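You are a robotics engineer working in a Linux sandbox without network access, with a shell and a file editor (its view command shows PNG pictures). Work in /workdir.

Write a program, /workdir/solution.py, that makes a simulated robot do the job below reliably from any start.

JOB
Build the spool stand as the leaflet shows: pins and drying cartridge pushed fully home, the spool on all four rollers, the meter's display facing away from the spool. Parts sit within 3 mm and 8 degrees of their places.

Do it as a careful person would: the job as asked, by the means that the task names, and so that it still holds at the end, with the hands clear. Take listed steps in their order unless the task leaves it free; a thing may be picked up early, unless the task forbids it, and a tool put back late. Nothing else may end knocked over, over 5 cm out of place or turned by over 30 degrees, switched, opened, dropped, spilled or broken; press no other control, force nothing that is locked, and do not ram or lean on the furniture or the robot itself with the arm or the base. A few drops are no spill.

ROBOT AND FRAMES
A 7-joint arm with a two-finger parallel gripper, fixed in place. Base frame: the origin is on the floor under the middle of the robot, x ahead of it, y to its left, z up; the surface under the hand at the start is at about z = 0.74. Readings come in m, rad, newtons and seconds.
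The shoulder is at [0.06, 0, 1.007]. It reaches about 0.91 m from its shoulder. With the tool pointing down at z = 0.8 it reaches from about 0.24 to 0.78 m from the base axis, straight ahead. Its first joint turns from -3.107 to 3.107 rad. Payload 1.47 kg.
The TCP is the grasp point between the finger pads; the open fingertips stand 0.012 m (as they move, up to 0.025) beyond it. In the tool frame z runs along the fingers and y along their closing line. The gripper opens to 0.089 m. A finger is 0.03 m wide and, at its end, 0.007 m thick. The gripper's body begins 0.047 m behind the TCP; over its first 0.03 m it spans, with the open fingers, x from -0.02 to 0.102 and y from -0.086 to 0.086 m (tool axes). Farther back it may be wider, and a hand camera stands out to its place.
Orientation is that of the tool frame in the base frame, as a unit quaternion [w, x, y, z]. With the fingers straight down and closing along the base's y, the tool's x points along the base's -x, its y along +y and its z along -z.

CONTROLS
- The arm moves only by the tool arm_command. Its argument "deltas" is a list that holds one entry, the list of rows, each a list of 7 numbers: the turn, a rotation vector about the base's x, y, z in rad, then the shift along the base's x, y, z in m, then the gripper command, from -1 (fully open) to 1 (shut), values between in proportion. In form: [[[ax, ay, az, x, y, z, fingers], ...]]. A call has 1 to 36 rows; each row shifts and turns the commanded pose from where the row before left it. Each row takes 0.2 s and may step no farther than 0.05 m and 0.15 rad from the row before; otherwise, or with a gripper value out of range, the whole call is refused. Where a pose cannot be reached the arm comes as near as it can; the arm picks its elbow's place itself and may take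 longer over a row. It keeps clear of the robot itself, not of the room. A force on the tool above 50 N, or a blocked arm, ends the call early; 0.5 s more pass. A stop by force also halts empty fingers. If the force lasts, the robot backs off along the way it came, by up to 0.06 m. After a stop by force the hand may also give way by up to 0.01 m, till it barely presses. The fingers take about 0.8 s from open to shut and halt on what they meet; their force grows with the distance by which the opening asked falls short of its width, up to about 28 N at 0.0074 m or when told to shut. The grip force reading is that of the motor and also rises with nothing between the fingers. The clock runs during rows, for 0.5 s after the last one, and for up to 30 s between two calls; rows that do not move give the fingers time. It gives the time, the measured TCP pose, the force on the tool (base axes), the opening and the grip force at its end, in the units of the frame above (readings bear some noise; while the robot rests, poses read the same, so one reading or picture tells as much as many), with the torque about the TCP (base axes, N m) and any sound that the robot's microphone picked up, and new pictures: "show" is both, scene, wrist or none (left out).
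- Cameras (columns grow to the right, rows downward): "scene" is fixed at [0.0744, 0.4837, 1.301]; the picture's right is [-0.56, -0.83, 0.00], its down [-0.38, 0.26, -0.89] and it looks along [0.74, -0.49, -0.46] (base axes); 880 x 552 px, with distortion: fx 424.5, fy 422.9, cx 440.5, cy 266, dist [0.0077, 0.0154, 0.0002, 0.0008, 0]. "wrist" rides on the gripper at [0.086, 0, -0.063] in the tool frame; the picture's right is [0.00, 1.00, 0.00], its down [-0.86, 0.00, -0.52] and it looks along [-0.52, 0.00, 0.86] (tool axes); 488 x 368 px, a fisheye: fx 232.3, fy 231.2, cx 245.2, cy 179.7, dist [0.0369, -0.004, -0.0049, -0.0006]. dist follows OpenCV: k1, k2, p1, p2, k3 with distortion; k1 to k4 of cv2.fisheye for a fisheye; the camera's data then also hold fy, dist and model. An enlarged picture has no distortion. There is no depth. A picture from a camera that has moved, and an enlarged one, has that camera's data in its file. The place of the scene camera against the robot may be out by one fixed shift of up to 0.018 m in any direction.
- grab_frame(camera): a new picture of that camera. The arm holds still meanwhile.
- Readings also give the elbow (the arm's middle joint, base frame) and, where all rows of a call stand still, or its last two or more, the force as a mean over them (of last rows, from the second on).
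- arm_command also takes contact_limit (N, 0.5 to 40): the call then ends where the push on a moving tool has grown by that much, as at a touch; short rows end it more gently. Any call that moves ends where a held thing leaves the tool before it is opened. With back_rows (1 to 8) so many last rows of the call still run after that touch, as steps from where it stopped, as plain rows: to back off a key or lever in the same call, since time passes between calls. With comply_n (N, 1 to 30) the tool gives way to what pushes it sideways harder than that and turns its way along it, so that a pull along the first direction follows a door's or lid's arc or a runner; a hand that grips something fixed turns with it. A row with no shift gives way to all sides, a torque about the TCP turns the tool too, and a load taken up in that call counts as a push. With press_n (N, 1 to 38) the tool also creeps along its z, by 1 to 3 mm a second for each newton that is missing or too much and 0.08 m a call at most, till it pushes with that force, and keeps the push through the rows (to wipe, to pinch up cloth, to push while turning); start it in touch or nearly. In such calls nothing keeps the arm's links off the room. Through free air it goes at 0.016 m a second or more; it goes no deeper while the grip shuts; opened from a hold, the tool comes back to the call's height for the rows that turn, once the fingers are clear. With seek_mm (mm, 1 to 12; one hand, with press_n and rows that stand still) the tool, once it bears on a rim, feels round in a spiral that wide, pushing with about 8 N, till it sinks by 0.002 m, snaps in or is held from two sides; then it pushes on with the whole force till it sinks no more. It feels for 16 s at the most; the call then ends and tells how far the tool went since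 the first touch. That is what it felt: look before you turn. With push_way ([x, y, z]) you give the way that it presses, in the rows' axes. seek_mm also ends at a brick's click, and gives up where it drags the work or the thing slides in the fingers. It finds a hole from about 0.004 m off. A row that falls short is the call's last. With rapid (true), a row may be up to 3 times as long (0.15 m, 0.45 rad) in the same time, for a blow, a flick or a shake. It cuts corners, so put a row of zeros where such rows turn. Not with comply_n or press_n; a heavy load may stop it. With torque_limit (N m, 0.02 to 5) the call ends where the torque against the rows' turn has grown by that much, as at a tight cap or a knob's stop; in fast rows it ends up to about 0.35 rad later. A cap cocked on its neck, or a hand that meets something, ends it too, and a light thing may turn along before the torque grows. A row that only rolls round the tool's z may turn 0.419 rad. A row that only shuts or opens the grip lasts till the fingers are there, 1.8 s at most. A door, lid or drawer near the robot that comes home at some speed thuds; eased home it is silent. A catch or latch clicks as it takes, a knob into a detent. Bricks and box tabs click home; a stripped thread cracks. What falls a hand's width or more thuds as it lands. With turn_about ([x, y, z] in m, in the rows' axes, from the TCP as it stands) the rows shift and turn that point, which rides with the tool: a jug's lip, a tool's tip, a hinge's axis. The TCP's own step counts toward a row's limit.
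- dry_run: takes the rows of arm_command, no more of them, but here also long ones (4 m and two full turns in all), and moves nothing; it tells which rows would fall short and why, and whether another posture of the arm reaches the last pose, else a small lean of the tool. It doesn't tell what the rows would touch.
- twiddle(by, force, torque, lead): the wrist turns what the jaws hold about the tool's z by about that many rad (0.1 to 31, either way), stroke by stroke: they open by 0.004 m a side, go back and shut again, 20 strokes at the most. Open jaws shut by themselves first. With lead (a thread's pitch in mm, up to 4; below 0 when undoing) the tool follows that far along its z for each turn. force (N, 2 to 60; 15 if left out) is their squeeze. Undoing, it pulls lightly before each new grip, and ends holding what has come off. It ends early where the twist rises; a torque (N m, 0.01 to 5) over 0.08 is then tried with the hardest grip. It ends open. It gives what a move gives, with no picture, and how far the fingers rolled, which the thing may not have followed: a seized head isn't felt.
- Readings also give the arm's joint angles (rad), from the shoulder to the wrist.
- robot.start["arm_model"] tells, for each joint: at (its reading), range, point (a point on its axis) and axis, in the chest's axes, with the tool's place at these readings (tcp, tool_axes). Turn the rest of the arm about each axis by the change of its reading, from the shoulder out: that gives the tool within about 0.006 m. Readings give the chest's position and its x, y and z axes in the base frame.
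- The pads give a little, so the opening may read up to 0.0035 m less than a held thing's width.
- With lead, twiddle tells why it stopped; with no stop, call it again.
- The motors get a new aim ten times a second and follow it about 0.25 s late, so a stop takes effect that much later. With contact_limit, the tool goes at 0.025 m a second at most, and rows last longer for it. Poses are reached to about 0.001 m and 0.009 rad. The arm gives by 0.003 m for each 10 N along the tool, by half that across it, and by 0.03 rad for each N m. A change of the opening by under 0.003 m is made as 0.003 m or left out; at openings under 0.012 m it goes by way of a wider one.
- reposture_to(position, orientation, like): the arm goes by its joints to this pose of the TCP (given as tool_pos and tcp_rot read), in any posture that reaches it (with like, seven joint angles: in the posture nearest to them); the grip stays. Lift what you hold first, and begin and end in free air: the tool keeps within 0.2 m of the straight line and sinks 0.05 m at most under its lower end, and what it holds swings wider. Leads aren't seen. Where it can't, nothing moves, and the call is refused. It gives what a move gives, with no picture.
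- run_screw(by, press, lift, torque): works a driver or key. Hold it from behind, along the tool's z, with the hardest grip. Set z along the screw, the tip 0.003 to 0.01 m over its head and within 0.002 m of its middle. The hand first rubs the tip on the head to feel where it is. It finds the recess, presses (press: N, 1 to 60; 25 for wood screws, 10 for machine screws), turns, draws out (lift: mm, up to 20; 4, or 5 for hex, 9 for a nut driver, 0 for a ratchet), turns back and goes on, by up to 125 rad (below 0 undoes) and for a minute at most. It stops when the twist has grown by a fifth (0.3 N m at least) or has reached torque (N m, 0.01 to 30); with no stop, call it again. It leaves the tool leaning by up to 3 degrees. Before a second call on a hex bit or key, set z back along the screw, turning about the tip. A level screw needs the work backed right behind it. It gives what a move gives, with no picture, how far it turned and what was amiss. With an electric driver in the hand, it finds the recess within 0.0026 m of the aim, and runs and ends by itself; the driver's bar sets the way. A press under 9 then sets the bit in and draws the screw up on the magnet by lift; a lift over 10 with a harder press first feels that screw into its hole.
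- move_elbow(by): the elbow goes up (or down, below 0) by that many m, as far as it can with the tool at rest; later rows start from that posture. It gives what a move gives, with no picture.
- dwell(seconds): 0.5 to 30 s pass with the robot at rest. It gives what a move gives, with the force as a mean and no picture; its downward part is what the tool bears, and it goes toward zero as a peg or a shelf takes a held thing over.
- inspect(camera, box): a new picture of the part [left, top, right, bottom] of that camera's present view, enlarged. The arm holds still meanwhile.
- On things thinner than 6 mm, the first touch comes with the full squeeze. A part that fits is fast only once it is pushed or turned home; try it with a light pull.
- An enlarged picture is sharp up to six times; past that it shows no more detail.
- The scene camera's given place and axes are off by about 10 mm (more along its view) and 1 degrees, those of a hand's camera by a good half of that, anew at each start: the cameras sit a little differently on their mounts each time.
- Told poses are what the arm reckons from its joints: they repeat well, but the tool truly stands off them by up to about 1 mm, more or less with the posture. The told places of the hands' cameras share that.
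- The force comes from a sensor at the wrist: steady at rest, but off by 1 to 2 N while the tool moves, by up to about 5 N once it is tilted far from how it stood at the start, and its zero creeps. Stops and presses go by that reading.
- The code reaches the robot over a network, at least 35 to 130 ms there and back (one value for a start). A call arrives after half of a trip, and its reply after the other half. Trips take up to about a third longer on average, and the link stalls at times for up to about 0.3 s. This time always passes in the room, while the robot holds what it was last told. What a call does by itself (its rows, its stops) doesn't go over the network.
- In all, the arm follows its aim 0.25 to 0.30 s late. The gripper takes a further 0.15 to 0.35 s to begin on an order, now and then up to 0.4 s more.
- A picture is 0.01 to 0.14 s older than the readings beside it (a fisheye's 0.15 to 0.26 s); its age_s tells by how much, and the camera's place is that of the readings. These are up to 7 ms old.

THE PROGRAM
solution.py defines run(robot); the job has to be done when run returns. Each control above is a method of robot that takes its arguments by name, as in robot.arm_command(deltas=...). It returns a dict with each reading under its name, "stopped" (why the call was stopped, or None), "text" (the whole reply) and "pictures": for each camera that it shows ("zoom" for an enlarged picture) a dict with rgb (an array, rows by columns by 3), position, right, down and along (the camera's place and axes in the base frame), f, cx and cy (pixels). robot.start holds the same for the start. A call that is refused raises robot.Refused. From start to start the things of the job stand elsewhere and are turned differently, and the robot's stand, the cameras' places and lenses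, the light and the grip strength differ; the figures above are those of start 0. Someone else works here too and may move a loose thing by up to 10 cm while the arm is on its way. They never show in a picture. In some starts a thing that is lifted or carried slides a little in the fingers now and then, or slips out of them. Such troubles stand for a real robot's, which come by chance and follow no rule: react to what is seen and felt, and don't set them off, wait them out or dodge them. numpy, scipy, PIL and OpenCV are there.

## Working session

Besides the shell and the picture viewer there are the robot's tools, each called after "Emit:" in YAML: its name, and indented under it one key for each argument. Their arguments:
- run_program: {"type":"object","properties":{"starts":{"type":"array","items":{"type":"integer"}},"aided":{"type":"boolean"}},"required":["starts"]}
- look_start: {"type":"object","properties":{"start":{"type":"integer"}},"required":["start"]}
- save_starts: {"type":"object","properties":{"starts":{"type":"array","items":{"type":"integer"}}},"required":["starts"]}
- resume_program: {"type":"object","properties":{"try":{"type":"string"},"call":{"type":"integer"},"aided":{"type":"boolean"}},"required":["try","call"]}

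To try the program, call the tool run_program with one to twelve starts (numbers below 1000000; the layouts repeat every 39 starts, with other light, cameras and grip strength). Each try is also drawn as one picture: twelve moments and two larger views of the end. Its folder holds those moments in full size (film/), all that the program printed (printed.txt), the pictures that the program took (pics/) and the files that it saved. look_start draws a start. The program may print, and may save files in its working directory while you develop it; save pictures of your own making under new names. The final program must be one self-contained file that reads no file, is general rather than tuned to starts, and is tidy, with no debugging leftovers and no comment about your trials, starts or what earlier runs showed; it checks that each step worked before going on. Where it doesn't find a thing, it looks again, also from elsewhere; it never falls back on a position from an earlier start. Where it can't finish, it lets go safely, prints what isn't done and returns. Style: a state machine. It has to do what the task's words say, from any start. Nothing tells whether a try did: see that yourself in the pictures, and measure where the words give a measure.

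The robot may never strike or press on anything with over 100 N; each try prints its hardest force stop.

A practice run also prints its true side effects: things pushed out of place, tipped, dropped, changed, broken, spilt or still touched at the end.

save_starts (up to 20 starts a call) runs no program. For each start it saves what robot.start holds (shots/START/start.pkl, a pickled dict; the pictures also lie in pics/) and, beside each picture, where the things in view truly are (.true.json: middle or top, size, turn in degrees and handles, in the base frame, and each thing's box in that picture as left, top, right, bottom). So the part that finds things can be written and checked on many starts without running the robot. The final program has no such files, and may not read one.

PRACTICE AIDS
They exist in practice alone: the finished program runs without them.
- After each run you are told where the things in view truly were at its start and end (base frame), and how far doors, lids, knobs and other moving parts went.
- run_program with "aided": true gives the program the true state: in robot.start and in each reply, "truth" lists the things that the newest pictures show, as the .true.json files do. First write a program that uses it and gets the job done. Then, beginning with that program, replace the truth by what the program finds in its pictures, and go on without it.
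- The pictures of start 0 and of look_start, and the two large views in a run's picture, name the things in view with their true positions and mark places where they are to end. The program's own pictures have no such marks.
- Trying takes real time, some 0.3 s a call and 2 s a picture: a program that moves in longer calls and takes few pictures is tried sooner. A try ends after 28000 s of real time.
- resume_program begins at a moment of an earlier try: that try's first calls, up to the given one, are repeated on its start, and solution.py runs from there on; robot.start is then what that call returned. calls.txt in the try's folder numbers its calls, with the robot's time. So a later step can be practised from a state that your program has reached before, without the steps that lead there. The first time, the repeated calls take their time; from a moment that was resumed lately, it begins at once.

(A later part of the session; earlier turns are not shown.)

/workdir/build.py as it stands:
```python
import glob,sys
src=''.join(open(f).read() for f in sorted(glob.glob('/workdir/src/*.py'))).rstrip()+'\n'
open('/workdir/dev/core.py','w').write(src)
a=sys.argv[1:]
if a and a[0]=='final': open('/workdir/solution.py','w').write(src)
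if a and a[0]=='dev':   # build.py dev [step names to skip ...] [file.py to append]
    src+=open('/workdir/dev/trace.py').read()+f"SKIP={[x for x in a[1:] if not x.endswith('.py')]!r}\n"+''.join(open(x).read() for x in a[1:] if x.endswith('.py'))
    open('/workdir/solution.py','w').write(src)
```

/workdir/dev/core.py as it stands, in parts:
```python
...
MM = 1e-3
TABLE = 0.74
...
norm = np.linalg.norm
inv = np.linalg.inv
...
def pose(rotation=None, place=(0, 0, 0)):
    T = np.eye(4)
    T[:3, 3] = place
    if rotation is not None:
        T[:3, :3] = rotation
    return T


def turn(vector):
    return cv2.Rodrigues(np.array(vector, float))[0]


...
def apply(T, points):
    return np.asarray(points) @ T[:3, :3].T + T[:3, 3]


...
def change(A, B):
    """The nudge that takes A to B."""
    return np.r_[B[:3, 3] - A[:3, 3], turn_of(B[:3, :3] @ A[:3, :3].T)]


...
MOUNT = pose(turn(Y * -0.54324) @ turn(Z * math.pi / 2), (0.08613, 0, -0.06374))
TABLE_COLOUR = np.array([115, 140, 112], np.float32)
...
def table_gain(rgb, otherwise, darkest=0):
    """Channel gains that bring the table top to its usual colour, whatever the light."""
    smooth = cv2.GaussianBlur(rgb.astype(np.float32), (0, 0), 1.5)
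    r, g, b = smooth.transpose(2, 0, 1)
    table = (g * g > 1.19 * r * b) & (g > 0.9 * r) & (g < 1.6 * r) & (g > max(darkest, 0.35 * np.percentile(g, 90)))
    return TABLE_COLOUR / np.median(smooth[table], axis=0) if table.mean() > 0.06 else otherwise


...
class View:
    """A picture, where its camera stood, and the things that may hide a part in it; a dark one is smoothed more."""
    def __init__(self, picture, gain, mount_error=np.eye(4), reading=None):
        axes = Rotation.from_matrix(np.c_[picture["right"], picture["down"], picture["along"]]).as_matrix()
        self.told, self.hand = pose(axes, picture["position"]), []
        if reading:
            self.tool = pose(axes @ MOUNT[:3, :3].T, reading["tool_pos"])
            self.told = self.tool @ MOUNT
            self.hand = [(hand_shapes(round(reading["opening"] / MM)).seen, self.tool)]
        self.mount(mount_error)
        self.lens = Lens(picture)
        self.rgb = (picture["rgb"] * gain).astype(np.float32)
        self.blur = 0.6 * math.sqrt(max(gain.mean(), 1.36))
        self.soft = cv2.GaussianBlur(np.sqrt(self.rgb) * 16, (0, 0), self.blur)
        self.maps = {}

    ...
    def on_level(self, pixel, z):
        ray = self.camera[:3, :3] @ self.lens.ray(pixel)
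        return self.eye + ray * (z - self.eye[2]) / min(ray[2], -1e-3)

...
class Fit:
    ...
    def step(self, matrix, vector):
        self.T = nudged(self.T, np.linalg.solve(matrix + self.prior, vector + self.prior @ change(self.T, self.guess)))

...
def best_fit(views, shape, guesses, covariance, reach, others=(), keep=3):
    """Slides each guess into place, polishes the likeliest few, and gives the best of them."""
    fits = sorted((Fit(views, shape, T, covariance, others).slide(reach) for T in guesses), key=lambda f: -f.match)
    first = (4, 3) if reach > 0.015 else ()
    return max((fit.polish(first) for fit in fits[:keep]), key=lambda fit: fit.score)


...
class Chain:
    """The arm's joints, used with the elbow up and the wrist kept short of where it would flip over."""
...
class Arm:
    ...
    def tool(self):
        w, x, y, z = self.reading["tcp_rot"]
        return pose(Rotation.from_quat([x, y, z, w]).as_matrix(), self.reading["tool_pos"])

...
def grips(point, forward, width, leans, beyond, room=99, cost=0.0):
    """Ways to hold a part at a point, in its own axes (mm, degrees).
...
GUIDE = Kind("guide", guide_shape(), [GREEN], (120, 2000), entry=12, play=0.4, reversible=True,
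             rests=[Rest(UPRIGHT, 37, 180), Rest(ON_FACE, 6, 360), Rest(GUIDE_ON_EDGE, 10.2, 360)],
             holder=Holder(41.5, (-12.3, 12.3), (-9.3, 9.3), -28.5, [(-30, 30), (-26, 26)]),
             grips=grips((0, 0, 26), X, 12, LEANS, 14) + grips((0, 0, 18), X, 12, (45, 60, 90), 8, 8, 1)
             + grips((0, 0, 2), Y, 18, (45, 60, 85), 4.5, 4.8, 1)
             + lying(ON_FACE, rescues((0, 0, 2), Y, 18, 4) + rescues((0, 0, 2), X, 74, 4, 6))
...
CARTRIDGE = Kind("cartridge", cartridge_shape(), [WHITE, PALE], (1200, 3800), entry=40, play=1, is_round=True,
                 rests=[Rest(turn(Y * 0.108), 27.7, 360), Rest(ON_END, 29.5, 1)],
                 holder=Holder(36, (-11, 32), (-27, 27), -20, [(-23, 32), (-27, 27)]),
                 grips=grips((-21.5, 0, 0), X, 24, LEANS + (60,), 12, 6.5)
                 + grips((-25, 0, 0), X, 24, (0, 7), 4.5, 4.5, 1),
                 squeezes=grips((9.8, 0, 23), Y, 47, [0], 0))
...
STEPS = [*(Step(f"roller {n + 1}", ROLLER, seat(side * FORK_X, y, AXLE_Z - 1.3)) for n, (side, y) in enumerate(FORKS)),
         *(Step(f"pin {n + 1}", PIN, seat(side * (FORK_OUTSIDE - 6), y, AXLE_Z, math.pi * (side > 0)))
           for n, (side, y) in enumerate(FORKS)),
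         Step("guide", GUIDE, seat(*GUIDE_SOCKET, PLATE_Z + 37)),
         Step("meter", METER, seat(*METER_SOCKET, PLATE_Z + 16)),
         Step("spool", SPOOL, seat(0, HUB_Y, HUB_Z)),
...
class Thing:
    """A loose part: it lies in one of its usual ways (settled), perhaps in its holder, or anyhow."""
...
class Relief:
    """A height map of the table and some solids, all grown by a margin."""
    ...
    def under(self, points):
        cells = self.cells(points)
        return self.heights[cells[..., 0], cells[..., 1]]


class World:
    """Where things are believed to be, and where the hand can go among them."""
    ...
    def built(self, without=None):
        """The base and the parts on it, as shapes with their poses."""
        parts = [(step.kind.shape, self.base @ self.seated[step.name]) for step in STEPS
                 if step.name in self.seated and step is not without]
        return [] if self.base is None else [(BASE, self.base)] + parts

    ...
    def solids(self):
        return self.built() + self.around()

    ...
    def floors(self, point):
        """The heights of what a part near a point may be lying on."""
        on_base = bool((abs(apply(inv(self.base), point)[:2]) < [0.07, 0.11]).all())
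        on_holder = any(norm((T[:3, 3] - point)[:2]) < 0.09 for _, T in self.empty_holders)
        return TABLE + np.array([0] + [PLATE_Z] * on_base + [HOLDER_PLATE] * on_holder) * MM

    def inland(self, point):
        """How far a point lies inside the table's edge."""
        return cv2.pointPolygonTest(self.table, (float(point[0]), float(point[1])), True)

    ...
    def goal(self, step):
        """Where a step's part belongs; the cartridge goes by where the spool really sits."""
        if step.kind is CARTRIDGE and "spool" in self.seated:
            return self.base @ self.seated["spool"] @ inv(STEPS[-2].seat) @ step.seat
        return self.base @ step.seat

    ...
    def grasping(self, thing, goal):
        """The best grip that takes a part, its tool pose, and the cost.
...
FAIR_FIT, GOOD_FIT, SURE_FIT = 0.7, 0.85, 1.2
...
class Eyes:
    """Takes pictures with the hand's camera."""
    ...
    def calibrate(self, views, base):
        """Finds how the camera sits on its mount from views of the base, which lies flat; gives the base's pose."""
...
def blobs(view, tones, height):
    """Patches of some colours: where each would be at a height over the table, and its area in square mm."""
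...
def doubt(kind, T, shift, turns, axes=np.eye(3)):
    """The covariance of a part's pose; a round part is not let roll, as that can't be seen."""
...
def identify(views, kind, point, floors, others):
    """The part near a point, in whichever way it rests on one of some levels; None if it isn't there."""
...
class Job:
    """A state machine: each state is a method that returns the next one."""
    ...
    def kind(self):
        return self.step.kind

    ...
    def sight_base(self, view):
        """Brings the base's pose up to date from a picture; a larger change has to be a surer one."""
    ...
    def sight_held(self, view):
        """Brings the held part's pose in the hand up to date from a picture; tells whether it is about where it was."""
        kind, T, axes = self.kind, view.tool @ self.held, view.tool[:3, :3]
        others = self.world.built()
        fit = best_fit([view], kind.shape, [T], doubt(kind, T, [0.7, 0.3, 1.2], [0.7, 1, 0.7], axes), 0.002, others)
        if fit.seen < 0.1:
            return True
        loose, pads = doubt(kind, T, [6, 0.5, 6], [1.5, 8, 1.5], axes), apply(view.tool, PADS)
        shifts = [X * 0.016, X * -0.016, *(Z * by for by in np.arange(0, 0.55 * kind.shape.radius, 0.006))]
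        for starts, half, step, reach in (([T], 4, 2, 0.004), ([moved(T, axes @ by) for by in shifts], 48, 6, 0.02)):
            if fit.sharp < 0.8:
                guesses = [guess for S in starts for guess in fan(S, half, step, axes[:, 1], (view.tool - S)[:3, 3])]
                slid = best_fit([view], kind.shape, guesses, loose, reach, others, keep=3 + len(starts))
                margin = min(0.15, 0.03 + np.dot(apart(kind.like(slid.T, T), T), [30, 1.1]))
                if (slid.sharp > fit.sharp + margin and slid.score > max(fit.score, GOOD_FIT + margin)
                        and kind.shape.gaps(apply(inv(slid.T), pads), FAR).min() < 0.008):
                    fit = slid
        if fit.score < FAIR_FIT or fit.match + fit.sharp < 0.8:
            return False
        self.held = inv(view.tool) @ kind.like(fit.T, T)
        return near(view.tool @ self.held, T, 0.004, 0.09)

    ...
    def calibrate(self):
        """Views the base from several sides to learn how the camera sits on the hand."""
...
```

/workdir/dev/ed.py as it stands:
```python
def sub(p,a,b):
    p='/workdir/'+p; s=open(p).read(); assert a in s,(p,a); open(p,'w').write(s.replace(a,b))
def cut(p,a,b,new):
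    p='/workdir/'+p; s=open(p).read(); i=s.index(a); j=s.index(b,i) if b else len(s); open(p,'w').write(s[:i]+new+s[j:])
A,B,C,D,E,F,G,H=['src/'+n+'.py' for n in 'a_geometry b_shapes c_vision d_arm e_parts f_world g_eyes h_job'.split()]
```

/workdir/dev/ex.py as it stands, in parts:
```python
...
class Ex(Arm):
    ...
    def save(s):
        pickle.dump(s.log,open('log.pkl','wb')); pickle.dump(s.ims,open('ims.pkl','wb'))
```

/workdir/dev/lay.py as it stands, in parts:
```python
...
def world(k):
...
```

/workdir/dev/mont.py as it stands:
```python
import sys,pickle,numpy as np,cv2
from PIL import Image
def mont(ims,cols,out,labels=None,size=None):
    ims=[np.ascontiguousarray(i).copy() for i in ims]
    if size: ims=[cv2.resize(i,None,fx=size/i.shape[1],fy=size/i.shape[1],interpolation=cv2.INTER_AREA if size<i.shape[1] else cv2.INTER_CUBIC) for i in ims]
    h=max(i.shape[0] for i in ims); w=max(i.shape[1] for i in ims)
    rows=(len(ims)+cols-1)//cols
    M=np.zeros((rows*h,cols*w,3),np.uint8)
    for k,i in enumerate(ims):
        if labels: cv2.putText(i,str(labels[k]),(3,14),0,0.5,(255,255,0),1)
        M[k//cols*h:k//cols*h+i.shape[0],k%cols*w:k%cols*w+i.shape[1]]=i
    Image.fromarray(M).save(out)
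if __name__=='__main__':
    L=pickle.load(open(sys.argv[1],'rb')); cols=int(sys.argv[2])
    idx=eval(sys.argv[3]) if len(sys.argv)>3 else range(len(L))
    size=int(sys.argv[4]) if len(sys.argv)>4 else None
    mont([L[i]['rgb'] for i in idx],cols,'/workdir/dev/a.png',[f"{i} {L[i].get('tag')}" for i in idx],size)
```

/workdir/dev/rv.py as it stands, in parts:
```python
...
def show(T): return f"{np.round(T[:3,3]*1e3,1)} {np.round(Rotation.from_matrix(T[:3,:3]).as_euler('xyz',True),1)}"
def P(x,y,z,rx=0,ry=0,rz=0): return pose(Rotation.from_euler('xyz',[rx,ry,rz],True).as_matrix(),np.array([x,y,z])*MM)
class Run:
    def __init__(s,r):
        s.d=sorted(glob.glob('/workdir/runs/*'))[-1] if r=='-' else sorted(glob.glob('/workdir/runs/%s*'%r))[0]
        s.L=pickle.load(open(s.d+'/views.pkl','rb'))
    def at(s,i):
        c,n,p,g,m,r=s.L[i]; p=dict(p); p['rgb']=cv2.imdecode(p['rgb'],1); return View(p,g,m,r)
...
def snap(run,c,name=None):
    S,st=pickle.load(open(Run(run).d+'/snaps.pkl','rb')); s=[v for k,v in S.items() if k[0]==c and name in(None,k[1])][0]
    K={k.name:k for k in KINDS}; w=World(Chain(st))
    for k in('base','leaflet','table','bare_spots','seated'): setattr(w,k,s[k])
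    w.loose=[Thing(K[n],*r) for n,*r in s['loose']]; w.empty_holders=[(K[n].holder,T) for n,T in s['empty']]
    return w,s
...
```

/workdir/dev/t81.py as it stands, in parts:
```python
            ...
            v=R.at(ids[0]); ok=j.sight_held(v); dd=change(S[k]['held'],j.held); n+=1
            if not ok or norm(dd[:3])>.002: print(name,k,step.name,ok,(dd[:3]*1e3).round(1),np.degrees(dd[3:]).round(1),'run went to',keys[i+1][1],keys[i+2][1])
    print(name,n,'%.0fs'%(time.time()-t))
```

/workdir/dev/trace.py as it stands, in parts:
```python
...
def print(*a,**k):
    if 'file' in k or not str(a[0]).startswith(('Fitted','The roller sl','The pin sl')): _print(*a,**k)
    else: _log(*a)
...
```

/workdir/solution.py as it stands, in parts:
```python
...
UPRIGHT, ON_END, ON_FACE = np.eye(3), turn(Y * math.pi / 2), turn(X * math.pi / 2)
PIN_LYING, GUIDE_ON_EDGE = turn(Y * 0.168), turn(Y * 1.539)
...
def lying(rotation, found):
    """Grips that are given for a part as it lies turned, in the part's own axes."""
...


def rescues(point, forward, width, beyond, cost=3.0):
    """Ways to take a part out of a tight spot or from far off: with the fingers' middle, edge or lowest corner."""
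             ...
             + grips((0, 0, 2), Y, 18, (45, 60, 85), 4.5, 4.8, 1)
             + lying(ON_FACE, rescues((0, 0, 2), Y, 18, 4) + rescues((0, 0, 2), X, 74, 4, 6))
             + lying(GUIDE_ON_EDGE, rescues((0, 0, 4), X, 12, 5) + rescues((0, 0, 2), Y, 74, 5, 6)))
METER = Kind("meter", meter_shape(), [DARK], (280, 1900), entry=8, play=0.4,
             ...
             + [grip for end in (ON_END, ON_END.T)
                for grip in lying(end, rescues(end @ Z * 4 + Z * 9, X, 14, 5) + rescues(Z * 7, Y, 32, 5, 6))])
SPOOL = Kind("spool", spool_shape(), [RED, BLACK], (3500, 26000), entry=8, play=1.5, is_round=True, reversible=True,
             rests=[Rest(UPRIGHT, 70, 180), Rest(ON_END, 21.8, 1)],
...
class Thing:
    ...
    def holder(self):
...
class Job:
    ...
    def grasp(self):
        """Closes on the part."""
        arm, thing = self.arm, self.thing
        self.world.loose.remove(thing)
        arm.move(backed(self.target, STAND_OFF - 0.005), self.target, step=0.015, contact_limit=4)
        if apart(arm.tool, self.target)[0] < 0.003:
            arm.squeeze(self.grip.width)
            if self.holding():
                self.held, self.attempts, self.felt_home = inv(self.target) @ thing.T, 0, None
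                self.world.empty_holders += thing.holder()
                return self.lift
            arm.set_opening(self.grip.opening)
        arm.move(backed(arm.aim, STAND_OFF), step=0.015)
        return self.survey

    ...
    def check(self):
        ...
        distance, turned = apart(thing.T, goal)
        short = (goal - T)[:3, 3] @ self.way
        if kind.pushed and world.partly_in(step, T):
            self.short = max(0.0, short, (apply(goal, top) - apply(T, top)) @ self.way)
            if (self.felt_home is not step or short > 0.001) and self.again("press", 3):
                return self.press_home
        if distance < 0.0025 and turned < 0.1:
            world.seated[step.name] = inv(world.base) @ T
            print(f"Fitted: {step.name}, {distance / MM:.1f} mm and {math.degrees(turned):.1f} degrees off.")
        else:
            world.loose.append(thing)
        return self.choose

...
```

```bash
cd /workdir/dev && cat > t90.py <<'E'
"""replay identify/grasping of 051_442 from its saved pictures"""
from rv import *
import json,time
from PIL import Image
D='/workdir/runs/051_start442/pics/'
def pic(f):
    p=json.load(open(f[:-3]+'json')); p['rgb']=np.array(Image.open(f).convert('RGB')); return p
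def reading(p,op):
    axes=Rotation.from_matrix(np.c_[p['right'],p['down'],p['along']]).as_matrix()
    T=pose(axes,p['position'])@inv(MOUNT); return dict(tool_pos=T[:3,3],opening=op)
W=sorted(glob.glob(D+'*_wrist.png')); Zs=sorted(glob.glob(D+'*_zoom.png'))
gain=table_gain(pic(W[1])['rgb'],np.ones(3,np.float32)); print(gain,pic(W[1]).keys())
e=Eyes.__new__(Eyes); e.gain=gain; e.mount_error=np.eye(4)
def view(f,op=0.024):
    p=pic(f); g=table_gain(p['rgb'],gain,0.6*TABLE_COLOUR[1]/gain[1])[1]
    return View(p,gain*g/gain[1],e.mount_error,reading(p,op))
b=e.calibrate([view(f,0.0888) for f in Zs[:4]],P(508,400,740,0,0,-54)); print('base',show(b),change(np.eye(4),e.mount_error))
S,st=pickle.load(open(Run('050_start439').d+'/snaps.pkl','rb'))
w=World(Chain(st)); w.base=P(503,374,740,0,0,-54); w.seated={s.name:s.seat for s in STEPS[:8]}
j=Job.__new__(Job); j.world=w; j.held=None
print(j.sight_base(view(D+'354_zoom.png')),show(w.base))
out={}
for a,b in [(354,356),(383,385),(417,420),(431,434),(458,460),(488,490),(502,504),(528,530),(560,562)]:
    vs=[view(D+'%d_zoom.png'%k) for k in (a,b)]
    point=max(blobs(vs[0],GUIDE.tones,GUIDE.stored.height),key=lambda x:x[1])[0]
    point=vs[0].on_level(np.array([vs[0].lens.size[0]/2,vs[0].lens.size[1]/2]),TABLE+GUIDE.stored.height*MM)
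    t=time.time(); th=identify(vs,GUIDE,point,w.floors(point),w.built())
    if th is None: print(a,None); continue
    w.loose=[th]; g,T,c=w.grasping(th,w.goal(STEPS[8])); w.loose=[]
    print(a,show(inv(w.base)@th.T),th.settled,'cost',round(c,1),g and (g.width,g.opening),T is not None and show(T),'%.0fs'%(time.time()-t)); out[a]=th.T
pickle.dump((w.base,out),open('t90.pkl','wb'))
E
python3 t90.py
```

```text
[1.09 1.12 1.06] dict_keys(['position', 'right', 'down', 'along', 'f', 'cx', 'cy', 'fy', 'dist', 'model', 'age_s', 'rgb'])
base [508.  399.6 740. ] [  0.    0.  -54.3] [-0.   -0.    0.    0.    0.01  0.  ]
True [503.1 373.3 740.3] [ -0.   -0.  -54.3]
354 [ -5.1 -79.9  17.2] [ 90.    0.1 -12.3] True cost 56.9 (0.074, 0.0785) [438.3 322.8 774.9] [180.  -65.  111.6] 15s
383 [ -5.1 -79.9  17. ] [ 90.    0.1 -12.2] True cost 56.9 (0.074, 0.0785) [438.3 322.9 774.8] [-180.   -65.   111.6] 15s
417 [ -5.  -80.   16.9] [ 90.    0.1 -12.3] True cost 56.9 (0.074, 0.0785) [438.3 322.8 774.7] [-180.   -65.   111.6] 15s
431 [ -5.1 -79.9  17.6] [ 90.    0.1 -12.3] True cost 56.9 (0.074, 0.0785) [438.4 322.8 775.3] [180.  -65.  111.5] 16s
458 [ -5.1 -79.8  17.3] [ 90.    0.1 -12.3] True cost 56.9 (0.074, 0.0785) [438.4 322.9 775. ] [-180.   -65.   111.5] 16s
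488 [ -5.  -79.7  17.3] [ 90.    0.1 -12.3] True cost 56.9 (0.074, 0.0785) [438.6 322.8 775. ] [180.  -65.  111.6] 16s
502 [ -5.  -79.9  16.9] [ 90.    0.1 -12.3] True cost 56.9 (0.074, 0.0785) [438.4 322.8 774.7] [-180.   -65.   111.5] 16s
528 [ -5.1 -79.5  17.6] [ 90.    0.1 -12.3] True cost inf None False 17s
560 [ -5.3 -80.1  17.2] [ 90.    0.1 -12.3] True cost 56.9 (0.074, 0.0785) [438.  322.9 775. ] [180.  -65.  111.5] 16s
```

```bash
cd /workdir/dev && grep -n "^def guide_shape" -A12 core.py; grep -n "^def meter_shape" -A8 core.py; cat > t91.py <<'E'
"""grip coverage for parts that have fallen on the base or on holders (quasi-static settling by LP)"""
from rv import *
import time
from scipy.optimize import linprog
def settle(kind,T,relief):
    pts=kind.shape.sparse
    for _ in range(6):
        p=apply(T,pts); c=T[:3,3]; h=relief.under(p); d=p-c
        r=linprog([1,0,0],A_ub=-np.c_[np.ones(len(p)),d[:,1],-d[:,0]],b_ub=p[:,2]-h,bounds=[(None,None),(-.12,.12),(-.12,.12)])
        if not r.success: return None
        T=pose(turn([r.x[1],r.x[2],0])@T[:3,:3],c+Z*r.x[0])
    return T if abs(r.x[1:]).max()<.05 else None
def cases(name,n):
    rng=np.random.default_rng(5); out=[]
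    idx={'guide':8,'meter':9,'roller':3,'pin':7,'cartridge':11}[name]; step=STEPS[idx]; kind=step.kind
    while len(out)<n:
        run='050_start%d'%rng.choice([429,430,432,433,434,435,437,438,439]); S,_=pickle.load(open(Run(run).d+'/snaps.pkl','rb'))
        k=next(k for k in S if k[1]=='carry' and S[k]['step']==step.name); w,_=snap(run,k[0],'carry')
        rel=Relief(w.solids(),0)
        for _ in range(40):
            if rng.random()<.65: place=apply(w.base,[rng.uniform(-.07,.07),rng.uniform(-.125,-.03 if name in('guide','meter') else .11),.03])
            else: place=w.empty_holders[rng.integers(len(w.empty_holders))][1][:3,3]+np.r_[rng.uniform(-.05,.05,2),0]
            rest=kind.rests[{'guide':rng.choice([1,1,1,2]),'meter':rng.choice([1,1,1,2,3])}.get(name,rng.choice([0,0,1]) if name=='roller' else 1 if name=='pin' else 0)]
            T=settle(kind,pose(turn(Z*rng.uniform(-3.14,3.14))@rest.rotation,place),rel)
            if T is not None and apply(T,kind.shape.hull)[:,2].min()<TABLE+.014 and norm(T[:2,3])<.8 and w.inland(T[:3,3])>.02:
                out.append((run,k[0],idx,T,rest.rotation)); break
    return out
if __name__=='__main__':
  for name in sys.argv[2:]:
    res=[]; t=time.time()
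    for run,c,idx,T,R0 in cases(name,int(sys.argv[1])):
        w,_=snap(run,c,'carry'); th=Thing(STEPS[idx].kind,T); w.loose.append(th)
        g,G,cost=w.grasping(th,w.goal(STEPS[idx])); res.append(cost)
        if cost>50: print(name,run,show(inv(w.base)@T),'r%.2f'%norm(T[:2,3]),round(cost,1),flush=True)
    res=np.array(res); print(name,'direct',(res<20).sum(),'regrasp',((res>=20)&(res<50)).sum(),'marginal',((res>=50)&(res<1e9)).sum(),'none',(res>1e9).sum(),'%.0fs'%(time.time()-t),flush=True)
E
(OMP_NUM_THREADS=1 timeout 500 python3 t91.py 40 guide > o1.txt 2>&1 & OMP_NUM_THREADS=1 timeout 500 python3 t91.py 40 meter > o2.txt 2>&1; wait); cat o1.txt o2.txt
```

```text
239:def guide_shape():
240-    eye = lathe([(-5.4, 10.4), (-4.9, 10.9), (4.9, 10.9), (5.4, 10.4)])[:, [1, 0, 2]] + [0, 0, 26]
241-    lines = [(ring(4, s * 5.4, 16)[:, [1, 0, 2]] + [0, 0, 26], Y * s) for s in (-1, 1)]
242-    return Shape([(GREEN, box((-8.93, 8.93), (-5.93, 5.93), (-36.93, 20))), (GREEN, eye)], lines)
243-
244-
245-def meter_shape():
246-    """Drawn a shade small, as a dark thing looks in a picture."""
247-    body = np.vstack([box((-16, 16), (-5, 5), (-6, 14)), box((-14, 14), (-7, 7), (-6, 14)),
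248-                      box((-14, 14), (-5, 5), (-8, 16))])
249-    tab, display = box((-12, 12), (-5, 5), (-16, -7)), box((-12, 12), (-7.2, -6), (-2, 12))
250-    return Shape([*((BLACK, solid - 0.13 * np.sign(solid)) for solid in (body, tab)), (PLAIN, display)], step=1)
251-
245:def meter_shape():
246-    """Drawn a shade small, as a dark thing looks in a picture."""
247-    body = np.vstack([box((-16, 16), (-5, 5), (-6, 14)), box((-14, 14), (-7, 7), (-6, 14)),
248-                      box((-14, 14), (-5, 5), (-8, 16))])
249-    tab, display = box((-12, 12), (-5, 5), (-16, -7)), box((-12, 12), (-7.2, -6), (-2, 12))
250-    return Shape([*((BLACK, solid - 0.13 * np.sign(solid)) for solid in (body, tab)), (PLAIN, display)], step=1)
251-
252-
253-def spool_shape():
guide 050_start432 [-25.7 -40.7  17.4] [ 90.   -0.  -95.2] r0.51 51.4
guide 050_start433 [  60.4 -103.5   10.2] [   1.9   88.2 -166.3] r0.66 inf
guide direct 8 regrasp 30 marginal 1 none 1 54s
meter 050_start438 [-11.2 -65.   27.4] [-180.     0.   124.4] r0.47 inf
meter 050_start433 [ 32.4 -54.4  27.4] [-180.    -0.   150.3] r0.65 inf
meter direct 4 regrasp 34 marginal 0 none 2 55s
```

```bash
cd /workdir && cat > dev/e1.py <<'E'
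from ed import *
sub(E,'''             + lying(ON_FACE, rescues((0, 0, 2), Y, 18, 4) + rescues((0, 0, 2), X, 74, 4, 6))
             + lying(GUIDE_ON_EDGE, rescues((0, 0, 4), X, 12, 5) + rescues((0, 0, 2), Y, 74, 5, 6)))''',
'''             + lying(ON_FACE, rescues((0, 0, 2), Y, 18, 4) + rescues((0, 28, 2), Y, 18, 4, 5)
                     + rescues((0, -26, 2), Y, 22, 4, 5.5) + rescues((0, 0, 2), X, 74, 4, 6))
             + lying(GUIDE_ON_EDGE, rescues((0, 0, 4), X, 12, 5) + rescues((26, 0, 4), X, 12, 5, 5)
                     + rescues((-28, 0, 3), X, 12, 5, 5) + rescues((0, 0, 2), Y, 74, 5, 6)))''')
sub(E,'''                for grip in lying(end, rescues(end @ Z * 4 + Z * 9, X, 14, 5) + rescues(Z * 7, Y, 32, 5, 6))])''',
'''                for grip in lying(end, rescues(end @ Z * 4 + Z * 9, X, 14, 5) + rescues(Z * 7, Y, 32, 5, 6))]
             + lying(ON_FACE @ ON_FACE, rescues(Z * 2, X, 14, 4, 5) + rescues(Z * 2, Y, 32, 4, 6)))''')
sub(H,'''                self.world.empty_holders += thing.holder()
''','''                self.world.empty_holders += thing.holder()
                del self.tries["survey", self.step.name]
''')
sub(H,'''            print(f"Fitted: {step.name}, {distance / MM:.1f} mm and {math.degrees(turned):.1f} degrees off.")''',
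'''            print(f"Fitted: {step.name}.")''')
E
PYTHONPATH=dev python3 dev/e1.py && python3 build.py && md5sum solution.py && cd dev && cat > t92.py <<'E'
from rv import *
import time
base,out=pickle.load(open('t90.pkl','rb'))
S,st=pickle.load(open(Run('050_start439').d+'/snaps.pkl','rb'))
w=World(Chain(st)); w.base=base; w.seated={s.name:s.seat for s in STEPS[:8]}
for a in (354,528):
    th=Thing(GUIDE,out[a],True); w.loose=[th]; t=time.time(); g,T,c=w.grasping(th,w.goal(STEPS[8]))
    print(a,round(c,1),g.width,g.opening,show(g.T),show(T),'%.0fs'%(time.time()-t))
E
python3 t92.py; (OMP_NUM_THREADS=1 timeout 500 python3 t91.py 100 guide > o1.txt 2>&1 & OMP_NUM_THREADS=1 timeout 500 python3 t91.py 100 meter > o2.txt 2>&1; wait); cat o1.txt o2.txt
cd /workdir; python3 - <<'E'
from PIL import Image,ImageDraw
import glob
z=sorted(glob.glob('runs/051_start451/pics/*_zoom.png')); files=[f for f in z if 430<=int(f.split('/')[-1][:3])<=548]
cols,size=8,200
M=Image.new('RGB',(cols*size,-(-len(files)//cols)*size))
for i,f in enumerate(files):
    im=Image.open(f).convert('RGB'); im.thumbnail((size,size)); M.paste(im,(i%cols*size,i//cols*size)); ImageDraw.Draw(M).text((i%cols*size+3,i//cols*size+3),f.split('/')[-1],fill='yellow')
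M.save('dev/a.png')
E
```

```text
b140b88630d50d62b31922872780e08a  solution.py
354 45.5 0.022 0.034 [ 0.  23.2 37.5] [90. 90.  0.] [400.7 315.9 780.7] [180.   -0.   23.4] 3s
528 45.5 0.022 0.034 [ 0.  23.2 37.5] [90. 90.  0.] [401.1 316.2 781.2] [-180.    -0.    23.4] 3s
guide 050_start433 [  60.4 -103.5   10.2] [   1.9   88.2 -166.3] r0.66 inf
guide 050_start430 [  2.2 -66.7  20.8] [  90.    26.6 -148.4] r0.62 inf
guide 050_start433 [ -33.7 -121.2   16.9] [109.2  -9.9  12.7] r0.75 inf
guide direct 29 regrasp 68 marginal 0 none 3 245s
meter 050_start434 [  5.4 -52.4  18.7] [ 90.    0.  -54.6] r0.63 inf
meter 050_start433 [ -22.6 -121.4    7. ] [ 90.   -0.  -14.5] r0.74 inf
meter 050_start437 [-49.9 -45.8  18.7] [90.  -0.  70.1] r0.51 inf
meter 050_start439 [-66.1 -81.9  15.5] [105.  -28.7 -32.6] r0.59 inf
meter 050_start433 [ -18.2 -122.9   15.7] [133.3  90.  -78.5] r0.74 inf
meter 050_start433 [  24.5 -122.6    7. ] [ 90.   -0.  -94.6] r0.70 inf
meter direct 7 regrasp 87 marginal 0 none 6 169s<sys>:0: UserWarning: Gimbal lock detected. Setting third angle to zero since it is not possible to uniquely determine all angles.
```

View /workdir/dev/a.png

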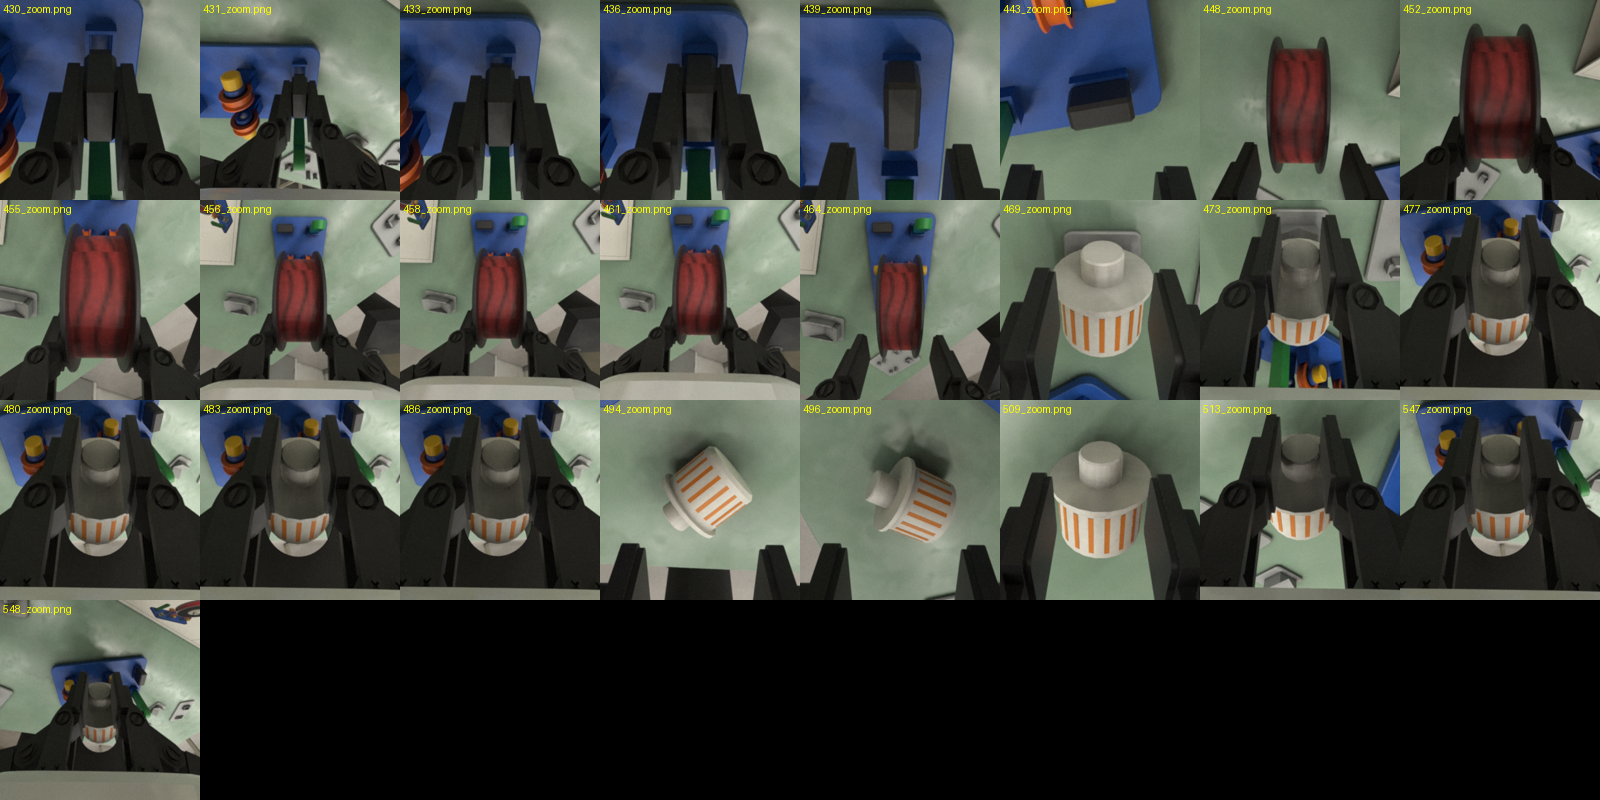

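```bash
cd /workdir; cat dev/x_slip.py
```

```text
# practice harness: lets go of chosen parts somewhere on their first carry, to exercise the recovery
_RNG=np.random.default_rng(); _TODO=None; _ARMED=[None]
_PICK=lambda: {*(f"{k} {n}" for k in('roller','pin') for n in _RNG.choice([1,2,3,4],2,replace=False)),_RNG.choice(['guide','meter']),_RNG.choice(['spool','cartridge'])}
_travel,_move,_give=Job.travel,Arm.move,Job.give_up
def _t(self,goal,low=False):
    global _TODO
    if _TODO is None: _TODO=_PICK()
    if low and self.step.name in _TODO:
        _TODO.discard(self.step.name); _ARMED[0]=self.step.name
    return _travel(self,goal,low)
def _m(self,*goals,**k):
    if not _ARMED[0] or len(goals)<8: return _move(self,*goals,**k)
    name,_ARMED[0]=_ARMED[0],None
    poses=[T for a,b in zip((self.aim,*goals),goals) for T in between(a,b,.04)]
    i=int(_RNG.integers(1,min(len(poses),36)-2)); path,rows=[self.aim],[]
    for n,T in enumerate(poses[:min(i+3,36)]):
        s=np.round(change(path[-1],T),4); path.append(nudged(path[-1],s)); rows.append([*s[3:].tolist(),*s[:3].tolist(),max(-1,self.fingers-(.3 if n>=i else 0))])
    self.reading=self.robot.arm_command(deltas=[rows]); self.aim=self.tool; self.fingers=rows[-1][-1]
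    _log('   HARNESS let go of',name,i,len(poses),self.tool[:3,3]); print('let go:',name,i,len(poses),np.round(self.tool[:3,3],3)); return False
def _g(self):
    if self.step is None or self.world.base is None: return _give(self)
    print('SKIPPED',self.step.name); _give(self); self.world.seated[self.step.name]=self.step.seat; self.tries.clear()
    if self.step.kind in (ROLLER,PIN): SKIP.extend(['spool','cartridge'])
    self.missing_parts=getattr(self,'missing_parts',0)+1
    return self.choose if self.missing_parts<3 and self.step.kind is not SPOOL else self.park
_g.__name__='give_up'
Job.travel,Arm.move,Job.give_up=_t,_m,_g
```

```bash
cd /workdir && cp dev/core.py dev/core_old.py && cat > dev/e1.py <<'E'
from ed import *
sub(H,'''                if (slid.sharp > fit.sharp + margin and slid.score > max(fit.score, GOOD_FIT + margin)
''','''                needed = FAIR_FIT if margin < 0.11 and fit.score < FAIR_FIT else GOOD_FIT + margin
                if (slid.sharp > fit.sharp + margin and slid.score > max(fit.score, needed)
''')
E
PYTHONPATH=dev python3 dev/e1.py && python3 build.py && cd dev && cat > t93.py <<'E'
"""list the align pictures whose tight fit is below FAIR_FIT, with the present verdict"""
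from rv import *
import os,time
class J(Job):
    def __init__(s,w,step,held): s.world,s.step,s.held=w,step,held
for d in sorted(g for a in sys.argv[1:] for g in glob.glob('/workdir/runs/%s*'%a)):
    name=os.path.basename(d); R=Run(name); S,st=pickle.load(open(d+'/snaps.pkl','rb')); keys=list(S)
    for i,k in enumerate(keys):
        if k[1]=='align':
            ids=[j for j,e in enumerate(R.L) if k[0]<e[0]<=keys[i+1][0]]
            step=next(s for s in STEPS if s.name==S[k]['step']); w,_=snap(name,k[0],'align'); kind=step.kind
            v=R.at(ids[0]); T=v.tool@S[k]['held']
            f=best_fit([v],kind.shape,[T],doubt(kind,T,[.7,.3,1.2],[.7,1,.7],v.tool[:3,:3]),.002,w.built())
            if f.score<FAIR_FIT and f.seen>.1:
                j=J(w,step,S[k]['held'].copy()); ok=j.sight_held(v); dd=change(S[k]['held'],j.held)
                print(name,k,step.name,'tight %.2f'%f.score,ok,(dd[:3]*1e3).round(1),np.degrees(dd[3:]).round(1),'run went to',keys[i+1][1],keys[i+2][1],flush=True)
E
cat > t94.py <<'E'
from rv import *
import json
from PIL import Image
D='/workdir/runs/051_start451/pics/'
def pic(f):
    p=json.load(open(f[:-3]+'json')); p['rgb']=np.array(Image.open(f).convert('RGB')); return p
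def reading(p,op):
    axes=Rotation.from_matrix(np.c_[p['right'],p['down'],p['along']]).as_matrix()
    T=pose(axes,p['position'])@inv(MOUNT); return dict(tool_pos=T[:3,3],opening=op)
W=sorted(glob.glob(D+'*_wrist.png')); Zs=sorted(glob.glob(D+'*_zoom.png'))
gain=table_gain(pic(W[1])['rgb'],np.ones(3,np.float32))
e=Eyes.__new__(Eyes); e.gain=gain; e.mount_error=np.eye(4)
def view(f,op=0.024):
    p=pic(f); g=table_gain(p['rgb'],gain,0.6*TABLE_COLOUR[1]/gain[1])[1]
    return View(p,gain*g/gain[1],e.mount_error,reading(p,op))
b=e.calibrate([view(f,0.0888) for f in Zs[:4]],P(437,509,740,0,0,79)); print('base',show(b))
S,st=pickle.load(open(Run('050_start439').d+'/snaps.pkl','rb'))
w=World(Chain(st)); w.base=P(436,507,740,0,0,82); w.seated={s.name:s.seat for s in STEPS[:11]}
import core
bf=core.best_fit
def logged(*a,**k):
    f=bf(*a,**k); print('     m%.2f s%.2f c%.2f = %.2f'%(f.match,f.sharp,f.colour,f.score),show(inv(a[0][0].tool)@f.T)); return f
v=view(D+'473_zoom.png')
gs=sorted(CARTRIDGE.grips[:14],key=lambda g:-bf([v],CARTRIDGE.shape,[v.tool@inv(g.T)],doubt(CARTRIDGE,v.tool@inv(g.T),1,1),.002,[]).score)
core.best_fit=logged
j=Job.__new__(Job); j.world=w; j.step=STEPS[11]; j.held=inv(gs[0].T); print(show(j.held))
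for k in (473,477,480,483,486,513,547): print(k,j.sight_held(view(D+'%d_zoom.png'%k)),show(j.held))
E
(OMP_NUM_THREADS=1 timeout 560 python3 t93.py 048 049 > o1.txt 2>&1 & (OMP_NUM_THREADS=1 python3 t94.py; OMP_NUM_THREADS=1 timeout 450 python3 t93.py 050) > o2.txt 2>&1; wait); cat o1.txt o2.txt | grep -v Gimbal
```

```text
048_start414 (312, 'align') meter tight 0.63 False [0. 0. 0.] [0. 0. 0.] run went to carry align
048_start414 (314, 'align') meter tight 0.68 False [0. 0. 0.] [0. 0. 0.] run went to carry align
048_start414 (316, 'align') meter tight 0.68 False [0. 0. 0.] [0. 0. 0.] run went to carry set_down
049_start421 (351, 'align') cartridge tight 0.51 False [ 3.7 -0.  11.5] [ 0.  21.7  0.4] run went to carry align
base [437.1 509.5 740. ] [ 0.  0. 79.]
[-36.5   0.   20.7] [180.   0. 180.]
     m0.58 s0.45 c0.45 = 0.68 [-36.8  -0.   18.4] [-180.    -0.1  180. ]
     m0.91 s0.65 c0.47 = 0.88 [-39.6  -0.4  19.4] [-180.     0.5 -178.9]
     m0.76 s0.53 c0.42 = 0.74 [-39.1  -0.2  19.7] [ 180.     2.7 -179.2]
473 False [-36.5   0.   20.7] [180.   0. 180.]
     m0.52 s0.34 c0.18 = 0.43 [-36.9  -0.   18.5] [-180.    -0.3  179.9]
     m0.65 s0.59 c0.30 = 0.74 [-39.6  -0.2  19.7] [-180.    -0.2 -179.3]
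     m0.54 s0.61 c0.30 = 0.76 [-40.   -0.1  16.9] [180.    9.7 180. ]
477 False [-36.5   0.   20.7] [180.   0. 180.]
     m0.53 s0.33 c0.17 = 0.41 [-36.8  -0.1  18.7] [-180.    -0.4  179.9]
     m0.64 s0.57 c0.30 = 0.72 [-39.7  -0.2  19.8] [ 180.    -0.5 -179.4]
     m0.61 s0.62 c0.31 = 0.77 [-39.8  -0.1  16.7] [180.   10.  179.9]
480 False [-36.5   0.   20.7] [180.   0. 180.]
     m0.52 s0.44 c0.15 = 0.52 [-36.8  -0.   19.7] [-180.     0.1  179.9]
     m0.63 s0.58 c0.30 = 0.72 [-39.8  -0.2  20.1] [-180.    -0.8 -179.4]
     m0.54 s0.62 c0.31 = 0.77 [-39.5  -0.1  16.4] [180.   10.2 179.9]
483 False [-36.5   0.   20.7] [180.   0. 180.]
     m0.50 s0.46 c0.14 = 0.53 [-36.7  -0.   19.8] [-180.    -0.1  179.9]
     m0.63 s0.59 c0.31 = 0.74 [-40.2  -0.2  20.8] [-180.    -1.9 -179.5]
     m0.54 s0.59 c0.29 = 0.74 [-39.7  -0.2  16.6] [ 180.    10.  -179.8]
486 False [-36.5   0.   20.7] [180.   0. 180.]
     m0.65 s0.72 c0.43 = 0.94 [-36.4   0.1  21.2] [180.    0.  179.9]
     m0.87 s0.83 c0.45 = 1.05 [-36.5   0.3  21.2] [180.    0.1 179.5]
513 True [-36.5   0.3  21.2] [180.    0.1 179.5]
     m0.63 s0.81 c0.39 = 1.01 [-36.5   0.3  21.4] [180.   -0.3 179.4]
547 True [-36.5   0.3  21.4] [180.   -0.3 179.4]
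050_start426 (356, 'align') spool tight 0.67 False [-0.3  0.1  7.1] [-0.3 -0.   0.3] run went to carry align
050_start426 (380, 'align') cartridge tight 0.58 True [-1.4  0.   0.9] [0.1 0.3 1. ] run went to carry align
050_start426 (383, 'align') cartridge tight 0.59 True [-1.2  0.   0.8] [0.1 0.2 1. ] run went to carry align
050_start426 (386, 'align') cartridge tight 0.58 True [-1.3  0.   0.9] [0.1 0.5 1. ] run went to carry align
050_start426 (389, 'align') cartridge tight 0.61 True [-1.2  0.1  0.8] [0.1 0.4 0.9] run went to carry set_down
```

```bash
cd /workdir && sed -e "s/^_PICK=.*/_PICK=lambda: {'guide','meter'}/" -e "s/i=int(_RNG.integers(1,min(len(poses),36)-2))/i=int(_RNG.integers(int(.6*min(len(poses),36)) if len(poses)>10 else 1,min(len(poses),36)-2))/" dev/x_slip.py > dev/x_slip2.py && python3 build.py dev roller pin spool cartridge dev/x_slip2.py && grep -n "SKIP" solution.py | cut -c1-200
```

```text
2182:                    if any(s.name.startswith(x) for x in SKIP): job.world.seated.setdefault(s.name,s.seat)
2188:SKIP=['roller', 'pin', 'spool', 'cartridge']
2211:    print('SKIPPED',self.step.name); _give(self); self.world.seated[self.step.name]=self.step.seat; self.tries.clear()
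2212:    if self.step.kind in (ROLLER,PIN): SKIP.extend(['spool','cartridge'])
```

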